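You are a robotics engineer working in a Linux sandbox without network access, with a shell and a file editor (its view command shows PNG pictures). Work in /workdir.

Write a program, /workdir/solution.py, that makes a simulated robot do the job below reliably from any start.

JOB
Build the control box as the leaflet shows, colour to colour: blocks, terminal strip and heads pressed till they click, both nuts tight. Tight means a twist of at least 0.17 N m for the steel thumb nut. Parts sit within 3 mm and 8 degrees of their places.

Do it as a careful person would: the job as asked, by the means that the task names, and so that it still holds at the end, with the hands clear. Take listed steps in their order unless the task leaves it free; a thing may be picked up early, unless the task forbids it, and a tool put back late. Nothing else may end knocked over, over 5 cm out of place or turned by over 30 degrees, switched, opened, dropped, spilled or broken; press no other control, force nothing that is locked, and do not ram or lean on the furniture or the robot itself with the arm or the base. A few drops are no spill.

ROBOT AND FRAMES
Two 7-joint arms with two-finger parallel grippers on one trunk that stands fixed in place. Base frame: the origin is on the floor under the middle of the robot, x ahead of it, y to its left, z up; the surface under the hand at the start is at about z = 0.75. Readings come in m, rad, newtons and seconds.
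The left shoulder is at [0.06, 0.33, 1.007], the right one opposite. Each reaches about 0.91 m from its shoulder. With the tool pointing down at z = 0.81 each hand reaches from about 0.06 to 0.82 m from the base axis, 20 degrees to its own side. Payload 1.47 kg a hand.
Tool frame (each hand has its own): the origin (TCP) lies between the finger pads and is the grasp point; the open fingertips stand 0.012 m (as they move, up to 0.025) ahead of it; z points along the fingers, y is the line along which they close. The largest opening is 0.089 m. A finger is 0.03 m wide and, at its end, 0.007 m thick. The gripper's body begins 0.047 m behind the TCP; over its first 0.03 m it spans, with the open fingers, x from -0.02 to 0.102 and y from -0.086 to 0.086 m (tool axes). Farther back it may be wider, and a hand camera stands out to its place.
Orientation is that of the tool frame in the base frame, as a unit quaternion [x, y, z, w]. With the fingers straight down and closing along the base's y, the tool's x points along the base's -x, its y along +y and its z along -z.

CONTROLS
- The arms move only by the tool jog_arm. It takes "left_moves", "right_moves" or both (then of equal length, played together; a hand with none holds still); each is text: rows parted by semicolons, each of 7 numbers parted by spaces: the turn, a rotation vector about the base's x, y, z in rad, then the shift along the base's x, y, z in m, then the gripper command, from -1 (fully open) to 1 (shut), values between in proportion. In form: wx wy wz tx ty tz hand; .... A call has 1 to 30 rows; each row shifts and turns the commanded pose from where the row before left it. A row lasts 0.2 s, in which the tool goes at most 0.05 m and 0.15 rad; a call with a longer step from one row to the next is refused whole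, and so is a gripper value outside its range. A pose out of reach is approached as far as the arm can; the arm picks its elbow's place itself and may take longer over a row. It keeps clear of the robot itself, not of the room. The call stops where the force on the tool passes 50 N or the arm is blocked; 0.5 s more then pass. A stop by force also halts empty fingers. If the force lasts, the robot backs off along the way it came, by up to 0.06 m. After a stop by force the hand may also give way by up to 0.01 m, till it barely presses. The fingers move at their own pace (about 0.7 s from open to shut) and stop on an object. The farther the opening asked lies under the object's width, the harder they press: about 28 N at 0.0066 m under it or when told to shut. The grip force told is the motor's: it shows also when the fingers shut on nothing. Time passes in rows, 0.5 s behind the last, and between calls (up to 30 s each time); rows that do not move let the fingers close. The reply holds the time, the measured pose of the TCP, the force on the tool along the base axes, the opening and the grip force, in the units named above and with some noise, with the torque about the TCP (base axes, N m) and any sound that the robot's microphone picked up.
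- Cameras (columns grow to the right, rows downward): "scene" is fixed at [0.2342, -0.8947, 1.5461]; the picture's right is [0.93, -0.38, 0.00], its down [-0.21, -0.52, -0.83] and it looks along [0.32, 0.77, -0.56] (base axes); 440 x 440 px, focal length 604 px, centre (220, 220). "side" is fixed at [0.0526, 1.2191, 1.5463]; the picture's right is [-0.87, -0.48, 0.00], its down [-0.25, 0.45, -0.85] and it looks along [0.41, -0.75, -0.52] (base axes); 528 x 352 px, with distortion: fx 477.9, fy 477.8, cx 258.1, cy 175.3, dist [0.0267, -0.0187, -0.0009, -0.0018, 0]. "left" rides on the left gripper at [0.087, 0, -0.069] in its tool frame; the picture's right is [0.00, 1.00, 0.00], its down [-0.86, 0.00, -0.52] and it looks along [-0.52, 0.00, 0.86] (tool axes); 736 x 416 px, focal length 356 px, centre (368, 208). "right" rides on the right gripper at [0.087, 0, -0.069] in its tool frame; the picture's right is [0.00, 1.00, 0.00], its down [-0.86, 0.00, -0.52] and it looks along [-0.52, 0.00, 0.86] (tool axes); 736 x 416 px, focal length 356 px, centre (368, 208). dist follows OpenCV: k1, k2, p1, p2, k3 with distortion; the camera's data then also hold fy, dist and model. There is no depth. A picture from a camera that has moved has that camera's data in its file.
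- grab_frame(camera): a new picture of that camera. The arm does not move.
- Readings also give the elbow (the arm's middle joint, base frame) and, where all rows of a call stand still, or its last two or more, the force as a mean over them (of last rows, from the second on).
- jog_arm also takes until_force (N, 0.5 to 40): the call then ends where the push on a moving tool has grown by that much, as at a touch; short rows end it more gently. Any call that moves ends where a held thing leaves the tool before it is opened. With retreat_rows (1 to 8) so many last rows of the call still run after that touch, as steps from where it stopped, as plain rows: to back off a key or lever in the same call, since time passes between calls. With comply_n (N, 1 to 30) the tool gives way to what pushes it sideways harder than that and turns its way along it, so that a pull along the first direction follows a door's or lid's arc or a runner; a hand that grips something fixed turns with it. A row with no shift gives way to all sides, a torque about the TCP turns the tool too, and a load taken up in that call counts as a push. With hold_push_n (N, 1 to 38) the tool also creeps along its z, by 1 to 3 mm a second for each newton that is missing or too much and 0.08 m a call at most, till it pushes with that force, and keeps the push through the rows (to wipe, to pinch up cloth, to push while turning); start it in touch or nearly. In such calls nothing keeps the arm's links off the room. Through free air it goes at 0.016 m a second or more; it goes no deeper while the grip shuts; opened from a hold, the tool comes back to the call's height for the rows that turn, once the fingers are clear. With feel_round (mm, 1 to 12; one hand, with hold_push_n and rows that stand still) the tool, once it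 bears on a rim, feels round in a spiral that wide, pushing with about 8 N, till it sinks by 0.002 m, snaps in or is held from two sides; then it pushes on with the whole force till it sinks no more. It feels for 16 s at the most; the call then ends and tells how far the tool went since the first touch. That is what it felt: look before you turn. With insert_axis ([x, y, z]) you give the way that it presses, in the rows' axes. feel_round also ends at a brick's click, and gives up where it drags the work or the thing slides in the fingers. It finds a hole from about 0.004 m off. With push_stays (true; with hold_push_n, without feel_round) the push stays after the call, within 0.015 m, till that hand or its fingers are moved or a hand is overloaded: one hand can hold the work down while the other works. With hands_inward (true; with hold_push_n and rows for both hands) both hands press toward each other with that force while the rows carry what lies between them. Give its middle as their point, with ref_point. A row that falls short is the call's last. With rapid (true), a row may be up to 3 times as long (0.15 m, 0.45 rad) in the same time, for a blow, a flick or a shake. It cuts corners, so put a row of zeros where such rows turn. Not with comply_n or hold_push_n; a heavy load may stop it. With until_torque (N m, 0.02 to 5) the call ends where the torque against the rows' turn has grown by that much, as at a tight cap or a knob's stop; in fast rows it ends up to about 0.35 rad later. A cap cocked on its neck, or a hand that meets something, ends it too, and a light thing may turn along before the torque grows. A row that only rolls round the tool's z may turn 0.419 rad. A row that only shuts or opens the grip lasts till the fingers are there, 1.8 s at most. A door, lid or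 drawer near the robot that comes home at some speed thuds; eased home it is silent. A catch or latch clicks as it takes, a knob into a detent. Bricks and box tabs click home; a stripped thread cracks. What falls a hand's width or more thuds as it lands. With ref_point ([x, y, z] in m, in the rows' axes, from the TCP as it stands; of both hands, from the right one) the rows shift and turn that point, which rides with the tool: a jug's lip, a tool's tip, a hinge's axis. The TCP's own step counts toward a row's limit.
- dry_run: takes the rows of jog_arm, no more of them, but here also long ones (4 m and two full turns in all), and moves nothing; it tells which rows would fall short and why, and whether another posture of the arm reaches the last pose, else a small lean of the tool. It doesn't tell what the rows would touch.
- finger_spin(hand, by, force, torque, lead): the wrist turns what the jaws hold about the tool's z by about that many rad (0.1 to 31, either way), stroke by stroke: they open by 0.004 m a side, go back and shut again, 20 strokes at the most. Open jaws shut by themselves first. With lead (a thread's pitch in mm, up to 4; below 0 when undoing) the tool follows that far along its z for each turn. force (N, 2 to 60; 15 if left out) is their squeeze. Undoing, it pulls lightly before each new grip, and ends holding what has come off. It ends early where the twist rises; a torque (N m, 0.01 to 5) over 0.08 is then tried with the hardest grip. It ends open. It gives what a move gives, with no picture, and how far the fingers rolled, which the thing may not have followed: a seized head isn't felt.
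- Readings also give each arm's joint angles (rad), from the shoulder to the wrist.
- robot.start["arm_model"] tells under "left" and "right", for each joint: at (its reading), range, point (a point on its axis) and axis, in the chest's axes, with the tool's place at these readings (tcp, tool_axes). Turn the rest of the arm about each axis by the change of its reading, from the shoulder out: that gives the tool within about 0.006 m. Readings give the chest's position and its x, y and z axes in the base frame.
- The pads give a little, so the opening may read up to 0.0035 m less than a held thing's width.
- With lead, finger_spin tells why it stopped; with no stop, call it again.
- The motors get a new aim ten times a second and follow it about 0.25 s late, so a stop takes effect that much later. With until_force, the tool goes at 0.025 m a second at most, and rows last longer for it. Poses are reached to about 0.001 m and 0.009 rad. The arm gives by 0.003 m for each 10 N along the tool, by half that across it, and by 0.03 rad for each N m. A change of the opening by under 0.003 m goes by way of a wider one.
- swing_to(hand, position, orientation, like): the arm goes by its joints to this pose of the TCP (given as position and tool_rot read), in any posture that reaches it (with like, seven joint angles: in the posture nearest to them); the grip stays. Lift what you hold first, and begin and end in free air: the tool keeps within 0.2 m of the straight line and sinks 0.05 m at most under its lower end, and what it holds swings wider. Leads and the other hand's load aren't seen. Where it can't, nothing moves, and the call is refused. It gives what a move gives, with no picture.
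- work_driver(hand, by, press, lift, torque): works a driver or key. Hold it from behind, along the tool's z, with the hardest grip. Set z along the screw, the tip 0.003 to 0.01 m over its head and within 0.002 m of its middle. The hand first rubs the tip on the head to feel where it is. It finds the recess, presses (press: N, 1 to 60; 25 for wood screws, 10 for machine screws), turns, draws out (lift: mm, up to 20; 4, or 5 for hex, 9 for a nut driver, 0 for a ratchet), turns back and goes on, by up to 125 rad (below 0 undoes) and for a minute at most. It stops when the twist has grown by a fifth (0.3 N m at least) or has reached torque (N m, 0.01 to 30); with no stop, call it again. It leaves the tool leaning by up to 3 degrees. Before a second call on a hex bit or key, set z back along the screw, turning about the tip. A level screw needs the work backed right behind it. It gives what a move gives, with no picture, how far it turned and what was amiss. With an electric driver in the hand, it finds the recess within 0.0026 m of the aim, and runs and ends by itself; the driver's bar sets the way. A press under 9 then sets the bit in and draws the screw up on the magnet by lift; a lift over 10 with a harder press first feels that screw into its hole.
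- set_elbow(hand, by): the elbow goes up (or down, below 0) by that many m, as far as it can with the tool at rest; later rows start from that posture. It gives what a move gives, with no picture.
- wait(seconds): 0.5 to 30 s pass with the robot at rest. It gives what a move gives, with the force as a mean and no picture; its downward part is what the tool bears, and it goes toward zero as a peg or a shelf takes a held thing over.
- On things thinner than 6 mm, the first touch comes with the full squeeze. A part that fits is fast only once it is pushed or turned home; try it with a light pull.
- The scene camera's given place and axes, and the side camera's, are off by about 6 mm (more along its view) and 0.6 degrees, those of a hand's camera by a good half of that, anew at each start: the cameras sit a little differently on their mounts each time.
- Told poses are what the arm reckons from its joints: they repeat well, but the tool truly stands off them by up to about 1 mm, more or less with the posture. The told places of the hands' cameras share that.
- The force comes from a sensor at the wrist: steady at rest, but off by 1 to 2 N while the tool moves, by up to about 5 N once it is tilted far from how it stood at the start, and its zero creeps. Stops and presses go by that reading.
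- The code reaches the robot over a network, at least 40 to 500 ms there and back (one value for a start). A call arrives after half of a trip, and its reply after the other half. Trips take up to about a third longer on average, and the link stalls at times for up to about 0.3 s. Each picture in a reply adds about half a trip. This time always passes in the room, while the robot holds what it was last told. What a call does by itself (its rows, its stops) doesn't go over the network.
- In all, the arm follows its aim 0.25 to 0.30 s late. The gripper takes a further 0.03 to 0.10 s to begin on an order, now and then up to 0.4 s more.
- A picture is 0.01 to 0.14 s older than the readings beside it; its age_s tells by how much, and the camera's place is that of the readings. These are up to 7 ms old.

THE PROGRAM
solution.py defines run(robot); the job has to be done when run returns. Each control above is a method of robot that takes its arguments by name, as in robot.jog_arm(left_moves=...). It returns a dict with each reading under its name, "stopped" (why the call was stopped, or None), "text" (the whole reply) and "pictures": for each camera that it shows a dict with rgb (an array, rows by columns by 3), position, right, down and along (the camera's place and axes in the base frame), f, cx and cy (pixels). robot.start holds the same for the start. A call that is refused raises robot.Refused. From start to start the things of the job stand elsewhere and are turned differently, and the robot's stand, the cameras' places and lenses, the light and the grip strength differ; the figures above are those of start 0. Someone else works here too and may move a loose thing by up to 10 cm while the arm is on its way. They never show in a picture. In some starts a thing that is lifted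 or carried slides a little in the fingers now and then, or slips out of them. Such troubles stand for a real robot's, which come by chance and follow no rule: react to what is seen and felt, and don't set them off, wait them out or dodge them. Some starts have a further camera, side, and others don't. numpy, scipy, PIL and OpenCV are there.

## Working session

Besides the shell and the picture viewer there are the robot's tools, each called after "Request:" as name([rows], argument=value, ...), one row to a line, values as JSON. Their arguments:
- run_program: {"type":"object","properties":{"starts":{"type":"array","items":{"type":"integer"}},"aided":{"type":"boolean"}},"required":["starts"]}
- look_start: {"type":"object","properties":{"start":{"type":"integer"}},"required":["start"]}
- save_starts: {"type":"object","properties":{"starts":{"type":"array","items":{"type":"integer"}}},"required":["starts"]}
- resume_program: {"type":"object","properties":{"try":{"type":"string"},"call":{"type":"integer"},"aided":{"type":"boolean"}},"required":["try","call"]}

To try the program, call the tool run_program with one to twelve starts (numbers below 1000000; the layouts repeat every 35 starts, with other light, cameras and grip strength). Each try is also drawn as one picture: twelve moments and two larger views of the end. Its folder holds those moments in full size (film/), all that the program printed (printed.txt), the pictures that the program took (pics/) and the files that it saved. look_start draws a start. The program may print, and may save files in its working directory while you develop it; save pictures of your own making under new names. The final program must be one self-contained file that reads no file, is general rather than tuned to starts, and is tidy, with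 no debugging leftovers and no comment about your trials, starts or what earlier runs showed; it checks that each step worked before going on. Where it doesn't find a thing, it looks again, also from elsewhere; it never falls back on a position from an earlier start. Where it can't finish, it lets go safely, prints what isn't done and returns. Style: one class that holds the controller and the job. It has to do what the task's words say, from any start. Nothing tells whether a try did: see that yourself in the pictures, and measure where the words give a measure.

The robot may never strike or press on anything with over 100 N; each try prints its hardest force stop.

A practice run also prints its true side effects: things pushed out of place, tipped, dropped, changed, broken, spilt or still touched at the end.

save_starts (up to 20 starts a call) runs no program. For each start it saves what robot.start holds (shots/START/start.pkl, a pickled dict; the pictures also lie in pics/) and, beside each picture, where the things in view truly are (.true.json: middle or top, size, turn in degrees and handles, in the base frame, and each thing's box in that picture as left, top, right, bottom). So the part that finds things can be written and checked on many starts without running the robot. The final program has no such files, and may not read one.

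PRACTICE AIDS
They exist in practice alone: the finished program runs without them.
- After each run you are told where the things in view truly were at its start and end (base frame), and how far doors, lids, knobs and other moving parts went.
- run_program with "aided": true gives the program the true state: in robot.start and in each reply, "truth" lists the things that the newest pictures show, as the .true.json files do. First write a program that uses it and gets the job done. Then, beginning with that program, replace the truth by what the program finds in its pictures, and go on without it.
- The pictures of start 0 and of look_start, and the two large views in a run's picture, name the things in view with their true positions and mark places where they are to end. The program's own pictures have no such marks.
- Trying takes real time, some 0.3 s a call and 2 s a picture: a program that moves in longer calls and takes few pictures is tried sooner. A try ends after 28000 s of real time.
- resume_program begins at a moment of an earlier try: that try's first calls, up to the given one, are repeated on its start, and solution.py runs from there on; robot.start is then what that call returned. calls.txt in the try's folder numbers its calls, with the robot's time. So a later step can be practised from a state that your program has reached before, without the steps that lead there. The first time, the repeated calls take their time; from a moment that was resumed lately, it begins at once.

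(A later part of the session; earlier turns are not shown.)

```bash
cd /workdir && cat src/e_room.py
```

```text
# ---------------------------------------------------------------- the bench

CELL = 0.005
CELLS = np.dstack(np.meshgrid(np.arange(0.1, 1.25, CELL), np.arange(-0.9, 0.9, CELL), MAT_TOP, indexing="ij"))
ZONES = (CELLS[..., 0] // 0.14 * 100 + CELLS[..., 1] // 0.14 + 50).astype(int)
LEAFLET_HALF, LEAFLET_DEPTH, LEAFLET_HEIGHT, LEAFLET_SLOPE = 0.21, 0.195, 0.267, 1.9
CLUTTER_HEIGHT = 0.135


def distance_from(kind, pose):
    """For each cell of the bench, how far it is from a part."""
    points, radius = spine(kind, pose)
    return np.linalg.norm(CELLS[:, :, None, :2] - points, axis=3).min(2) - radius


def mat_cells(views, things):
    """The cells where there is nothing but the mat and parts of the kit."""
    mat = np.any([distance_from(thing.kind, thing.pose) < 0.012 for thing in things], axis=0)
    for view in views:
        pixels = pixels_of(view, carry(inverse(view.pose), CELLS)).astype(np.float32)
        seen = cv2.morphologyEx((view.classes == MAT).astype(np.uint8), cv2.MORPH_OPEN, np.ones((7, 7)))
        mat |= cv2.remap(seen, pixels, None, cv2.INTER_NEAREST) > 0
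    regions = ndimage.label(ndimage.binary_closing(ndimage.binary_opening(mat, np.ones((3, 3))), np.ones((6, 6))))[0]
    return regions == np.argmax(np.bincount(regions.ravel())[1:]) + 1


def find_leaflet(mat):
    """The middle of the leaflet's foot: the mat ends along it, and goes on beside it."""
    span = np.arange(-50, 51) * CELL
    x, y = np.meshgrid(span, span, indexing="ij")
    found = []
    for yaw in np.radians(np.arange(-30, 30.1, 1.5)):
        back, side = x * np.cos(yaw) + y * np.sin(yaw), abs(y * np.cos(yaw) - x * np.sin(yaw))
        inside = (back >= 0) & (back < 0.1) & (side < LEAFLET_HALF)
        around = (abs(back) < 0.03) & (side < LEAFLET_HALF + 0.03) & ~inside
        score = cv2.filter2D(mat.astype(np.float32), -1, around * np.where(back >= 0, 3.0, 1.0) - 3.0 * inside)
        found.append((score.max(), shift(*CELLS.reshape(-1, 3)[score.argmax()]) @ turn(z=yaw)))
    return max(found, key=lambda item: item[0])[1]


def furniture_cloud(mat):
    """Points on the leaflet's stand, and on whatever else stands where the mat ends at the back."""
    back, side, _ = np.moveaxis(carry(inverse(find_leaflet(mat)), CELLS), 2, 0)
    height = CLUTTER_HEIGHT * (~mat & (np.cumsum(mat, axis=0) > 20))
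    height[(back > -0.04) & (abs(side) < LEAFLET_HALF + 0.04)] = 0
    stand = (back > -CELL) & (back < LEAFLET_DEPTH) & (abs(side) < LEAFLET_HALF + CELL)
    height[stand] = np.minimum((back[stand] + CELL) * LEAFLET_SLOPE, LEAFLET_HEIGHT)
    lowest, sparse = ndimage.minimum_filter(height, 3), (np.indices(height.shape) % 3 == 0)
    layers = [CELLS[(height >= z) & (lowest < z - 0.012) & sparse.any(0)] + UP * z for z in np.arange(0.015, 0.27, 0.015)]
    return np.concatenate(layers + [(CELLS + UP * height[..., None])[(height > 0) & sparse.all(0)]])


# ---------------------------------------------------------------- the arms

SHOULDERS = {"left": np.array([0.06, 0.33, 1.007]), "right": np.array([0.06, -0.33, 1.007])}
SIDES = {"left": 1, "right": -1}
ARM, TOOL_LENGTH, WRIST_OFFSET = 0.649, 0.247, 0.076
LEANS = (0, 0.25, -0.25, 0.45, -0.52, 0.62, 0.78, 0.92, 1.05)


def tool_at(position, yaw, lean=0.0):
    """A tool pose with the camera toward yaw; leaning brings the camera over the tool."""
    return shift(*position) @ turn(z=yaw) @ turn(y=-lean) @ turn(x=np.pi)


def lean_of(tool):
    return np.pi - tilt(tool)


def resembles(tool, other):
    """Whether two tool poses put the pads at about the same place and in the same way."""
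    return apart(tool, other) < 0.012 and abs(tool[:3, 1] @ other[:3, 1]) > 0.95 and tool[:3, 2] @ other[:3, 2] > 0.9


def bearing(hand, point):
    return np.arctan2(point[1] - SHOULDERS[hand][1], point[0] - SHOULDERS[hand][0])


def camera_yaw(hand, tool):
    """The camera's side of the tool, counted so that the wrist never winds past its stop."""
    outward = bearing(hand, carry(tool, -UP * TOOL_LENGTH))
    return outward + wrap(heading(tool) + np.pi - outward)


def wrist_of(hand, tool):
    flange = carry(tool, -UP * TOOL_LENGTH)
    inward = SHOULDERS[hand] - flange
    return flange + WRIST_OFFSET * unit(inward - tool[:3, 2] * (inward @ tool[:3, 2]))


def reach_left(hand, tool):
    return ARM - np.linalg.norm(wrist_of(hand, tool) - SHOULDERS[hand])


def within_reach(hand, offset=(0, 0)):
    """The cells of the bench at which, or at that offset from which, a hand works at ease."""
    distance = np.linalg.norm(CELLS[..., :2] + offset - SHOULDERS[hand][:2], axis=2)
    return (distance > 0.26) & (distance < 0.665)


def drawn_in(hand, tool, by):
    """The tool pose, nearer to the shoulder by that much, but no nearer than is comfortable."""
    outward = (tool[:3, 3] - SHOULDERS[hand]) * [1, 1, 0]
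    return shift(*-unit(outward) * np.clip(by, 0, max(np.linalg.norm(outward) - 0.42, 0))) @ tool


def cost_of(plan):
    return plan.cost


def effort(hand, tool):
    """How awkward a tool pose is for the arm; endless where it is out of reach."""
    flange = carry(tool, -UP * TOOL_LENGTH)
    spare = reach_left(hand, tool)
    wound = abs(camera_yaw(hand, tool) - bearing(hand, flange))
    if spare < 0.001 or wound > 2.7 or np.linalg.norm((flange - SHOULDERS[hand])[:2]) < 0.19:
        return np.inf
    return 0.05 * wound ** 2 + 1.5 * lean_of(tool) + 0.8 * max(0, 1 - spare / 0.025)


def between(hand, a, b):
    """Tool poses that lead from a to b, one for each row."""
    yaws = camera_yaw(hand, a), camera_yaw(hand, b)
    start = turn(z=-yaws[0]) @ a
    lean = step_between(start, turn(z=-yaws[1]) @ b)[:3]
    way = b[:3, 3] - a[:3, 3]
    rows = int(max(np.hypot(yaws[1] - yaws[0], np.linalg.norm(lean)) / 0.125, np.linalg.norm(way) / 0.035)) + 1
    poses = []
    for part in np.arange(1, rows + 1) / rows:
        poses.append(turn(z=yaws[0] + part * (yaws[1] - yaws[0])) @ turn(*lean * part) @ start)
        poses[-1][:3, 3] = a[:3, 3] + way * part
    return poses


def clearances(hand, tool, gap, points):
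    """How far each point is from the hand and the wrist; below zero it is inside."""
    boxes = hand_boxes(gap)
    local = carry(inverse(tool), points)
    local[:, 1] = abs(local[:, 1])
    outside = np.maximum(boxes[:, None, 0] - local, local - boxes[:, None, 1])
    distance = np.linalg.norm(outside.clip(0), axis=2) + outside.max(2).clip(None, 0)
    return np.minimum(distance.min(0), np.linalg.norm(points - wrist_of(hand, tool), axis=1) - 0.065)


def underside(tool, gap):
    """The height of the lowest point of each of the hand's boxes."""
    boxes, rise = hand_boxes(gap), tool[2, :3] * [1, -np.sign(tool[2, 1]), 1]
    return tool[2, 3] + (boxes * rise).min(1).sum(1)


def squared(kind, grip):
    """A part's pose in the tool's frame once the pads have pressed it square and to the middle."""
    across, middle = np.array([0.0, 1.0, 0.0]), UP * kind.high[2] / 2
    pose = shift(*carry(grip, middle) * (1 - across))
    if kind.ways == ROUND and abs(grip[1, 2]) < 0.75:
        axis = unit(grip[:3, 2] * (1 - across))
        pose[:3, :3] = np.c_[np.cross(across, axis), across, axis]
    else:
        face = grip[:3, abs(grip[1, :3]).argmax()]
        pivot = unit(np.cross(face, across) * face[1])
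        pose[:3, :3] = (turn(*pivot * np.arccos(min(abs(face[1]), 1))) @ grip)[:3, :3]
    return pose @ shift(*-middle)


def grasps_of(thing, awkward=False):
    """Ways to take a part from above or at a lean; awkward ones are askew, shallow or at the pads' edge."""
    kind, pose = thing.kind, thing.pose
    upright = tilt(pose) < 0.4
    if kind.ways == ROUND and abs(pose[2, 2]) > (0.9 if awkward else 0.98):
        yaws = [(yaw, 0) for yaw in np.arange(ROUND) * 2 * np.pi / ROUND]
    else:
        if kind.ways == ROUND:
            axes = [np.cross(UP, pose[:3, 2]), pose[:3, 2]][:1 + awkward]
        else:
            axes = pose[:3, 2 - kind.ways if upright and not awkward else 0:3].T
        yaws = [(np.arctan2(axis[1], axis[0]) + side * np.pi / 2 + skew, 4 * abs(skew) + 4 * abs(axis[2]))
                for axis in axes if abs(axis[2]) < 0.72 for side in (-1, 1) for skew in (0, 0.3, -0.3)[:1 + 2 * awkward]]
    corners = carry(pose, kind.hull)
    if upright:
        low, high = carry(pose, [(kind.grip_x, 0, kind.grip), (kind.grip_x, 0, kind.grip_top)])
        middle, low, high = (low + high) / 2, low[2], high[2]
    else:
        middle = carry(pose, UP * min((kind.grip + kind.grip_top) / 2, 0.65 * kind.high[2]))
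        low, high = max(corners[:, 2].min() + 2.5 * MM, middle[2] - 10 * MM), corners[:, 2].max()
    holds = [(low, 0, 0)]
    if awkward:
        shallow = max(low, high - 8 * MM if kind.ways != ROUND or abs(pose[2, 2]) > 0.9 else middle[2] - 3 * MM)
        holds = [(depth, aside * MM, 0.1 * abs(aside) + (depth > low)) for depth in {low, shallow} for aside in (0, 10, -10)]
    pad = MM * np.mgrid[-15:16:2, 0:1, -30:1:2].reshape(3, -1).T
    for (yaw, askew), lean, (depth, aside, off) in product(yaws, LEANS, holds):
        tool = tool_at((0, 0, 0), yaw, lean)
        width = np.ptp(kind.hull @ squared(kind, inverse(tool) @ pose)[1, :3])
        face = carry(tool, pad + UP * tip_of(min(width, OPEN)))
        bottom = face[:, 2].min()
        touching = face[face[:, 2] - bottom <= high - depth].mean(0) + aside * tool[:3, 0]
        tool = shift(*(middle - touching)[:2], depth - bottom) @ tool
        span = 2 * abs((corners - middle) @ tool[:3, 1]).max()
        if span < OPEN - 0.01:
            yield Record(tool=tool, grip=squared(kind, inverse(tool) @ pose), width=width, span=span, cost=askew + off)
```

```bash
cd /workdir && sed -n 1,420p src/f_job.py
```

```text
# ---------------------------------------------------------------- the job

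SURVEYS = [[(x, 0.45) for x in (0.36, 0.49, 0.62, 0.75)] + [(x, 0.15) for x in (0.75, 0.62, 0.49, 0.36)],
           [(x, y) for y in (0.55, 0.3, 0.05) for x in (0.32, 0.45, 0.58, 0.71)]]
SURVEY_GAPS = (0.045, 0.015, 0.089, 0.005, 0.075, 0.01, 0.06, 0.025)
NUDGES = MM * np.array([(0, 0), (0, 0), (1.3, 0), (-1.3, 0), (0, 1.3), (0, -1.3), (2.5, 0), (-2.5, 0)])
SEEN_WELL = 0.55
RELEASE = 7 * MM
QUARTER, DEAD_END = 5, 40        # the costs of a quarter turn still to be made, and of having no way on
NUT_WIDTH = 2 * NUT.high[0]
NUT_LEAD = MM / (2 * np.pi)     # for each radian
SPIN = 0.8                      # a stroke that keeps wide open jaws clear of the necks
TWISTS = (0.27, 0.24, 0.21, 0.19)  # each is over the 0.17 N m asked for; a weak grip slips at the first ones


class BoxBuilder:
    """Works with one hand at a time. A step that goes wrong raises RuntimeError and is tried again."""

    def __init__(self, robot):
        self.robot = robot
        self.reading = robot.start
        self.hand = HANDS[0]
        self.openings = dict.fromkeys(HANDS, OPEN)
        self.mounts = dict.fromkeys(HANDS, CAMERA)
        self.things = []
        self.mat = self.furniture = self.last_view = None
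        self.anchor = None              # the part by which the box is seen: the base, later the cover
        self.held = self.grip = None    # the part in the fingers, and its pose in the tool's frame
        self.misses = []                # tool poses at which a grasp has failed
        self.clicked = False
        self.forethought = 0

    # ------------------------------------------------------------ state

    @property
    def tool(self):
        pose = shift(*self.reading[f"{self.hand}_position"])
        pose[:3, :3] = Rotation.from_quat(self.reading[f"{self.hand}_tool_rot"]).as_matrix()
        return pose

    @property
    def gap(self):
        return self.reading[f"{self.hand}_finger_gap"]

    @property
    def joints(self):
        return self.reading[f"{self.hand}_joint angles"]

    @property
    def wound(self):
        """The wrist's last joint, counted in the sense in which a nut goes down."""
        return -SIDES[self.hand] * self.joints[6]

    @property
    def box(self):
        return self.anchor.pose @ inverse(self.anchor.seat)

    def standing(self, but=None):
        return [thing for thing in self.things if thing is not but and thing is not self.held and not thing.lost]

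    def open_steps(self):
        return [(kind, seat) for kind, seat in STEPS if not any(thing.seat is seat for thing in self.things)]

    def lies_flat(self, thing):
        """Whether a part rests squarely on the bench, or on its seat."""
        floor = TABLE + (0 if thing.seat is None else thing.seat[2, 3])
        return abs(thing.pose[2, :3]).max() > 0.996 and abs(bottom_of(thing.kind, thing.pose) - floor) < 0.004

    def bodies(self, view, but):
        """What may hide a part in a view."""
        bodies = [(thing.kind.mesh, thing.pose) for thing in self.standing(but) if apart(thing.pose, view.tool) < 0.35]
        return bodies + ([(self.held.kind.mesh, view.tool @ self.grip)] if self.held and self.held is not but else [])

    def set_pose(self, thing, pose):
        thing.pose, thing.lost = pose, False
        if thing is self.anchor:
            box = self.box
            for other in self.things:
                if other.seat is not None:
                    other.pose = box @ other.seat

    # ------------------------------------------------------------ moving

    def jog(self, poses, **options):
        """Plays one row for each tool pose, and tells why it stopped early, if it did."""
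        command = np.clip(1 - 2 * self.openings[self.hand] / OPEN, -1, 1)
        rows = [" ".join(f"{value:.5f}" for value in (*step_between(a, b), command))
                for a, b in zip([self.tool] + poses, poses)]
        gap = self.gap
        for first in range(0, len(rows), 30):
            self.reading = self.robot.jog_arm(**{f"{self.hand}_moves": ";".join(rows[first:first + 30])}, **options)
            self.clicked |= "snap" in self.reading.get("heard", "")
            if self.held and self.gap < min(gap - 0.003, 0.009):
                self.held.lost = True
                name, self.held = self.held.kind.name, None
                raise RuntimeError(f"the {name} slipped out of the fingers")
            if self.reading["stopped"]:
                break
        return self.reading["stopped"]

    def follow(self, poses):
        stopped = self.jog(poses + poses[-1:])
        if stopped:
            raise RuntimeError(stopped)

    def move(self, goal):
        self.follow(between(self.hand, self.tool, goal))

    def lower(self, goal, force, step=2 * MM):
        """Goes straight to the goal, or till it meets that force; tells whether it did meet it."""
        way = step_between(self.tool, goal)
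        rows = int(min(np.linalg.norm(way[3:]) / step, 28)) + 1
        return bool(self.jog([stepped(self.tool, way * (row + 1) / rows) for row in range(rows)], until_force=force))

    def close_in(self, goal):
        """Comes to just over the goal in steps, each of which makes up for the joints' play in the last."""
        for height in (0.008, 0.005, 0.003):
            self.move(raised(goal, height))
            if height < 0.008 and apart(self.tool @ self.grip, goal @ self.grip) < 0.3 * MM:
                break

    def wiggle(self):
        """Circles a little under a light push, so that a part slips off a chamfer."""
        circle = [shift(1.2 * MM * np.cos(angle), 1.2 * MM * np.sin(angle), -0.35 * MM * angle) @ self.tool
                  for angle in np.arange(1, 13) * np.pi / 4]
        self.jog(circle + [raised(self.tool, -3.5 * MM)], until_force=12)

    def set_fingers(self, opening):
        self.openings[self.hand] = opening
        self.jog([self.tool] * 2)

    def let_go(self):
        self.set_pose(self.held, self.tool @ self.grip)
        self.held = None
        self.set_fingers(min(self.gap + RELEASE, OPEN))

    def overhead(self, tool):
        """The tool pose, raised till the hand and its load pass over all that is near or may be moved near."""
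        gap = max(self.gap, self.openings[self.hand])
        lowest, span = underside(tool, gap).min(), 0.17
        if self.held:
            lowest = min(lowest, bottom_of(self.held.kind, tool @ self.grip))
            span = max(span, self.held.kind.high[0] + 0.11)
        points = np.concatenate([carry(thing.pose, thing.kind.cloud) for thing in self.things if thing is not self.held])
        near = np.linalg.norm(points[:, :2] - tool[:2, 3], axis=1) < span
        tool = raised(tool, max(0, points[near, 2].max(initial=TABLE + 0.04) + 0.015 - lowest))
        return drawn_in(self.hand, tool, 2 * MM - reach_left(self.hand, tool))

    def room_for(self, tool):
        """How far the hand and its load stay from the furniture at a tool pose."""
        points = self.furniture[np.linalg.norm(self.furniture - tool[:3, 3], axis=1) < 0.35]
        room = clearances(self.hand, tool, max(self.gap, self.openings[self.hand]), points).min(initial=1)
        if self.held:
            outside = abs(carry(inverse(tool @ self.grip), points)) - self.held.kind.high
            room = min(room, outside.max(1).min(initial=1))
        return room

    def travel(self, goal):
        """Goes up, across and round the furniture to a pose over the goal."""
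        ends = self.overhead(self.tool), self.overhead(goal)
        enough = min(0.03, *map(self.room_for, ends)) - 3 * MM
        routes = []
        for by in (0, 0.06, 0.12, 0.2, 0.3):
            corners = [self.tool, drawn_in(self.hand, self.tool, by), drawn_in(self.hand, goal, by), goal]
            route = [ends[0]] + [self.overhead(pose) for a, b in zip(corners, corners[1:]) for pose in between(self.hand, a, b)]
            unreachable = sum(reach_left(self.hand, pose) < 0 for pose in route)
            routes.append((min(enough, *map(self.room_for, route)) - 0.01 * unreachable, route))
            if routes[-1][0] >= enough:
                break
        route = max(routes, key=lambda item: item[0])[1]
        self.follow([pose for a, b in zip([self.tool] + route, route) for pose in between(self.hand, a, b)])

    def swing(self, outward, distance=0.45):
        """Takes the plain elbow-up posture, high over the bench."""
        position = SHOULDERS[self.hand] + [distance * np.cos(outward), distance * np.sin(outward), 0.07]
        goal = tool_at(position, outward)
        if self.furniture is None:
            self.move(raised(self.tool, max(0, position[2] - self.tool[2, 3])))
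        else:
            self.travel(goal)
        self.reading = self.robot.swing_to(
            hand=self.hand, position=position.tolist(), orientation=Rotation.from_matrix(goal[:3, :3]).as_quat().tolist(),
            like=[float(-SIDES[self.hand] * outward), 0, 0, 1.8, 0, 1.4, 0])

    def park(self):
        self.swing(0.9 * SIDES[self.hand])

    def use(self, hand):
        if hand != self.hand:
            self.park()
            self.hand = hand
        elif abs(self.joints[2]) > 1.1:
            self.swing(bearing(hand, self.tool[:3, 3]), 0.52)

    # ------------------------------------------------------------ looking

    def look(self):
        self.reading = self.robot.wait(seconds=0.5)
        picture = self.robot.grab_frame(camera=self.hand)["pictures"][self.hand]
        self.last_view = make_view(picture, self.tool[:3, 3], self.gap, self.mounts[self.hand])
        return self.last_view

    def survey(self, places):
        """Pictures straight down on the whole bench; they also tell how the cameras sit."""
        views = []
        for self.hand in HANDS:
            own = []
            for index, (x, y) in enumerate(places):
                self.openings[self.hand] = SURVEY_GAPS[index % len(SURVEY_GAPS)]
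                self.move(tool_at((x, y * SIDES[self.hand], TABLE + 0.33), 0, 0.54))
                own.append(self.look())
            self.mounts[self.hand] = fit_mount(own)
            for view in own:
                view.pose = view.tool @ self.mounts[self.hand]
            self.park()
            views += own
        return views

    def take_stock(self):
        for self.hand in HANDS:
            self.park()
        views = []
        for places in SURVEYS:
            views += self.survey(places)
            self.things = find_kit(views)
            if len(self.things) == len(STEPS) + 1:
                break
        self.anchor = next((thing for thing in self.things if thing.kind is BASE), None)
        if not self.anchor:
            raise RuntimeError("the base is nowhere to be seen")
        self.anchor.seat = np.eye(4)
        self.mat = mat_cells(views, self.things)
        self.furniture = furniture_cloud(self.mat)

    def strays(self, view, thing, within):
        """Sightings of a part's kind, standing as it did, on the mat where no other part is known to be."""
        others = [other for other in self.standing(thing) if other.seat is None or thing is not self.anchor]
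        on_mat, height = CELLS[self.mat][:, :2], 0 if thing.seat is None else thing.seat[2, 3]
        return [fit for fit in sightings(view, thing.kind, [(o.kind.mesh, o.pose) for o in others], TABLE + height)
                if apart(fit.pose, thing.pose) < within and not any(overlapping(fit, other) for other in others)
                and abs(on_mat - fit.pose[:2, 3]).max(1).min() < CELL]

    def locate(self, view, thing):
        """Measures a part where it was, else looks for it nearby; tells whether it was seen."""
        if self.seats_entered(thing) and self.found_seated(lenient(view), thing):
            return True
        height = TABLE + (0 if thing.seat is None else thing.seat[2, 3])
        plain = tilt(thing.pose) < 0.08 and abs(thing.pose[2, 3] - height) < 0.004
        where = level(thing.pose, height) if plain else thing.pose, self.bodies(view, thing)
        fit = fit_pose(view, thing.kind, *where)
        if 0.3 < fit.support < 0.7 and apart(fit.pose, thing.pose) < 0.004:
            fit.support = max(fit.support, 0.9 * fit_pose(lenient(view), thing.kind, *where).support)
        if fit.support < 0.7 and plain:
            moved = [other for other in self.strays(view, thing, 0.16) if other.seen > 30]
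            fit = max([fit] + [other for other in moved if other.support > 0.62], key=lambda fit: fit.support)
        seen = fit.support > SEEN_WELL and fit.seen > 20
        if seen:
            self.set_pose(thing, fit.pose)
        return seen

    def check_surroundings(self, view, target):
        """Measures a part and its neighbours; tells whether that part is still where it was."""
        before = target and target.pose
        if target and not self.locate(view, target):
            self.search(target)
            return False
        for thing in self.standing(target):
            if (thing.seat is None or thing is self.anchor) and apart(thing.pose, view.tool) < 0.25:
                self.locate(view, thing)
        return not target or apart(target.pose, before) < 0.007 and abs(target.pose - before).max() < 0.1

    def view_point(self, point, distance, earlier=()):
        """Takes a picture of a point with either hand: in plain sight, and from another side than the earlier ones."""
        def cost(option):
            hand, tool = option
            camera = (tool @ CAMERA)[:3, 3]
            if effort(hand, tool) == np.inf or clearances(hand, tool, OPEN, around).min() < 0.025:
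                return np.inf
            along = (around - point) @ unit(camera - point)
            hidden = (np.linalg.norm(around - point - np.outer(along, unit(camera - point)), axis=1) < 0.01) & (along > 0)
            alike = max([unit(camera - point) @ unit(view.pose[:3, 3] - point) for view in earlier] + [0.7])
            return 0.3 * effort(hand, tool) + 0.5 * (hand != self.hand) + 1.0 * hidden.any() + 8 * alike

        around = np.concatenate([self.furniture] + [carry(thing.pose, thing.kind.cloud) for thing in self.standing()])
        tools = [tool_at((0, 0, 0), yaw, lean) for yaw in np.arange(12) * np.pi / 6 for lean in (-0.2, 0, 0.3, 0.54, 0.8, 1.1)]
        options = [(hand, shift(*point - carry(tool @ CAMERA, UP * (distance + extra))) @ tool)
                   for hand in HANDS for tool in tools for extra in (0, 0.07)]
        hand, tool = min(options, key=cost)
        if cost((hand, tool)) == np.inf:
            return []
        self.use(hand)
        self.move(self.overhead(self.tool))
        self.openings[hand] = OPEN
        self.travel(tool)
        return [self.look()]

    def examine(self, thing, view, patch):
        """Looks closely at a patch from three sides; tells whether it is the part."""
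        line = np.array([on_level(view, middle_of(patch.outline), TABLE + height) for height in np.arange(0.005, 0.11, 0.01)])
        views = []
        for _ in range(3):
            views += self.view_point(patch.spot, 0.19 + 1.2 * thing.kind.high[0], views)
        others = [(other.kind.mesh, other.pose) for other in self.standing(thing)]
        seats = [raised(self.box @ seat, kind.short / 2) for kind, seat in self.open_steps() if kind is thing.kind]
        fit = fit_anyhow([(view, others) for view in (views + [view])[:3]], thing.kind, line, seats)
        if fit.support > SEEN_WELL:
            self.set_pose(thing, fit.pose)
        return fit.support > SEEN_WELL

    def leads(self, view, thing, dismissed):
        """The patches in a view that may be a lost part: over the mat, and not yet examined twice in vain."""
        others, on_mat = [(other.kind.mesh, other.pose) for other in self.standing(thing)], CELLS[self.mat]
        return [patch for patch in odd_patches(view, thing.kind, others)
                if abs(on_mat - patch.spot)[:, :2].max(1).min() < CELL
                and sum(np.linalg.norm(patch.spot - spot) < 0.02 for spot in dismissed) < 2]

    def found_seated(self, view, thing):
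        """Tells whether a loose part shows in one of its seats, which may hide most of it."""
        fits = [fit_pose(view, kind, raised(self.box @ seat, height), self.bodies(view, thing), SEATED, (6, 3, 2))
                for kind, seat in self.open_steps()[:3] if kind is thing.kind for height in (0, 3 * MM, 6 * MM)]
        fits = [fit for fit in fits if fit.support > 0.62 and fit.seen > 20]
        if fits:
            self.set_pose(thing, max(fits, key=lambda fit: fit.support).pose)
        return bool(fits)

    def search(self, thing):
        """Looks from several places, near ones first, for a part that was moved or has fallen."""
        thing.lost, dismissed = True, []
        here, there = self.tool[:2, 3], thing.pose[:2, 3]
        spots = list(np.linspace(here, there, int(apart(self.tool, thing.pose) / 0.12) + 1))
        spots += [spot + offset for spot in (here, there) for offset in ((-0.12, 0), (0, 0.14), (0.12, 0), (0, -0.14))]
        spots += [(x + 0.05, y * SIDES[hand]) for hand in HANDS for x, y in SURVEYS[1] if not self.held]
        for x, y in spots:
            goal = tool_at((np.clip(x - 0.03, 0.28, 0.75), y, TABLE + 0.22), 0, 0.45)
            if not self.held:
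                self.use(min(HANDS, key=lambda hand: 0.2 * (hand != self.hand) - reach_left(hand, goal)))
            self.move(self.overhead(raised(self.tool, max(0, TABLE + 0.18 - self.tool[2, 3]))))
            self.openings[self.hand] = 0 if self.held else OPEN
            self.travel(goal if self.room_for(goal) > 0.02 else raised(goal, 0.11))
            view = self.look()
            if self.held:
                fit = max(self.strays(view, thing, 0.3), key=lambda fit: fit.support, default=None)
                if fit and fit.support > 0.65:
                    return self.set_pose(thing, fit.pose)
                continue
            self.check_surroundings(view, None)
            if self.found_seated(view, thing):
                return None
            for lead in self.leads(view, thing, dismissed)[:2]:
                if self.examine(thing, view, lead):
                    return None
                dismissed.append(lead.spot)
        raise LookupError(f"the {thing.kind.name} is nowhere to be seen")

    def measure_grip(self, view):
        """Measures how the held part sits: as it was gripped, or slid along the pads; tells whether it could."""
        def fit(sunk, swung, spread):
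            guess = raised(pads @ turn(y=swung) @ inverse(pads) @ expected, -sunk * MM)
            return fit_pose(lenient(view), kind, guess, others, spread, (10, 5, 3, 2), level(pads, 0)[:3, :3])

        def merit(option):
            shading = likeness(view, [(kind.mesh, option.pose), view.fingers] + others, window)[1]
            slid, swung = apart(option.pose, expected) + abs(option.pose - expected)[2, 3], inverse(expected) @ option.pose
            return option.support + shading - 28 * slid - 0.5 * tilt(swung) + 0.08 * (option is best and in_place)

        kind, others, expected = self.held.kind, self.bodies(view, self.held), view.tool @ self.grip
        pads = view.tool @ shift(z=tip_of(self.gap) - 7 * MM)
        window = window_round(view, kind, carry(expected, UP * kind.high[2] / 2))
        best = fit(0, 0, GRIPPED)
        in_place = apart(best.pose, expected) < 1.2 * MM
        if not in_place or best.support < 0.78:
            slides = product((0, 3, 7, -3, -7), (0, 0.15, -0.15, 0.3, -0.3))
            best = max([best] + [fit(sunk, swung, SLID) for sunk, swung in slides], key=merit)
        if best.support > 0.4:
            self.grip = inverse(view.tool) @ best.pose
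        return best.support > 0.4

    def look_at_load(self):
        view = self.look()
        if not self.measure_grip(view):
            raise RuntimeError(f"the {self.held.kind.name} does not sit as it was gripped")
        return view

    def vantage(self, tool, seat):
        """A pose near the tool pose from which the held part leaves enough of the box in sight."""
        def cost(pose):
            if effort(self.hand, pose) == np.inf or self.room_for(pose) < 0.008:
                return np.inf
            view = Record(**{**vars(self.last_view), "tool": pose, "pose": pose @ self.mounts[self.hand]})
            bodies = [(self.anchor.kind.mesh, self.anchor.pose), (finger_mesh(self.gap), pose)] + self.bodies(view, self.anchor)
            far_end = carry(self.box @ seat, (self.held.kind.high[0], 0, 0))
            return doubt(view, bodies, far_end) + 0.002 * apart(pose, tool)

        offsets = (0, 0), (-0.04, 0), (-0.09, 0), (0, 0.04), (0, -0.04), (0, 0.08), (0, -0.08)
        return min((self.overhead(shift(*(tool[:2, :2] @ offset)) @ tool) for offset in offsets), key=cost)

    # ------------------------------------------------------------ planning

    def hindrance(self, hand, tool, gap, thing, slack=0.0):
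        """The cost of what crowds the hand at a pose, and a loose part that is in its way, if any."""
        if min(underside(tool, gap)[1:].min() - TABLE - 0.004, reach_left(hand, raised(tool, 0.06))) + slack < 0:
            return np.inf, None
        points = self.furniture[np.linalg.norm(self.furniture - tool[:3, 3], axis=1) < 0.35]
        room = clearances(hand, tool, gap, points).min(initial=1) + slack
        cost, blocker = np.inf if room < 0.006 else 2 * max(0, 1 - room / 0.03), None
        for other in self.standing(thing):
            if cost < np.inf and apart(other.pose, tool) < other.kind.high[0] + 0.13 + 0.2 * lean_of(tool):
                room = clearances(hand, tool, gap, carry(other.pose, other.kind.cloud)).min() + slack
                cost += (1.5 if other.seat is None or thing.seat is None else 0.6) * np.clip(1 - room / 0.01, 0, 1) ** 2
                if other.seat is not None and room < (-2 * MM if self.held else 0):
                    cost = np.inf
                elif other.seat is None and room < 1.5 * MM:
                    cost, blocker = cost + 5 + 40 * other.kind.high[0], other
        return cost, blocker

    def is_clear(self, tool, gap, thing):
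        cost, blocker = self.hindrance(self.hand, tool, gap, thing, 1.5 * MM)
        return cost < np.inf and not blocker
```

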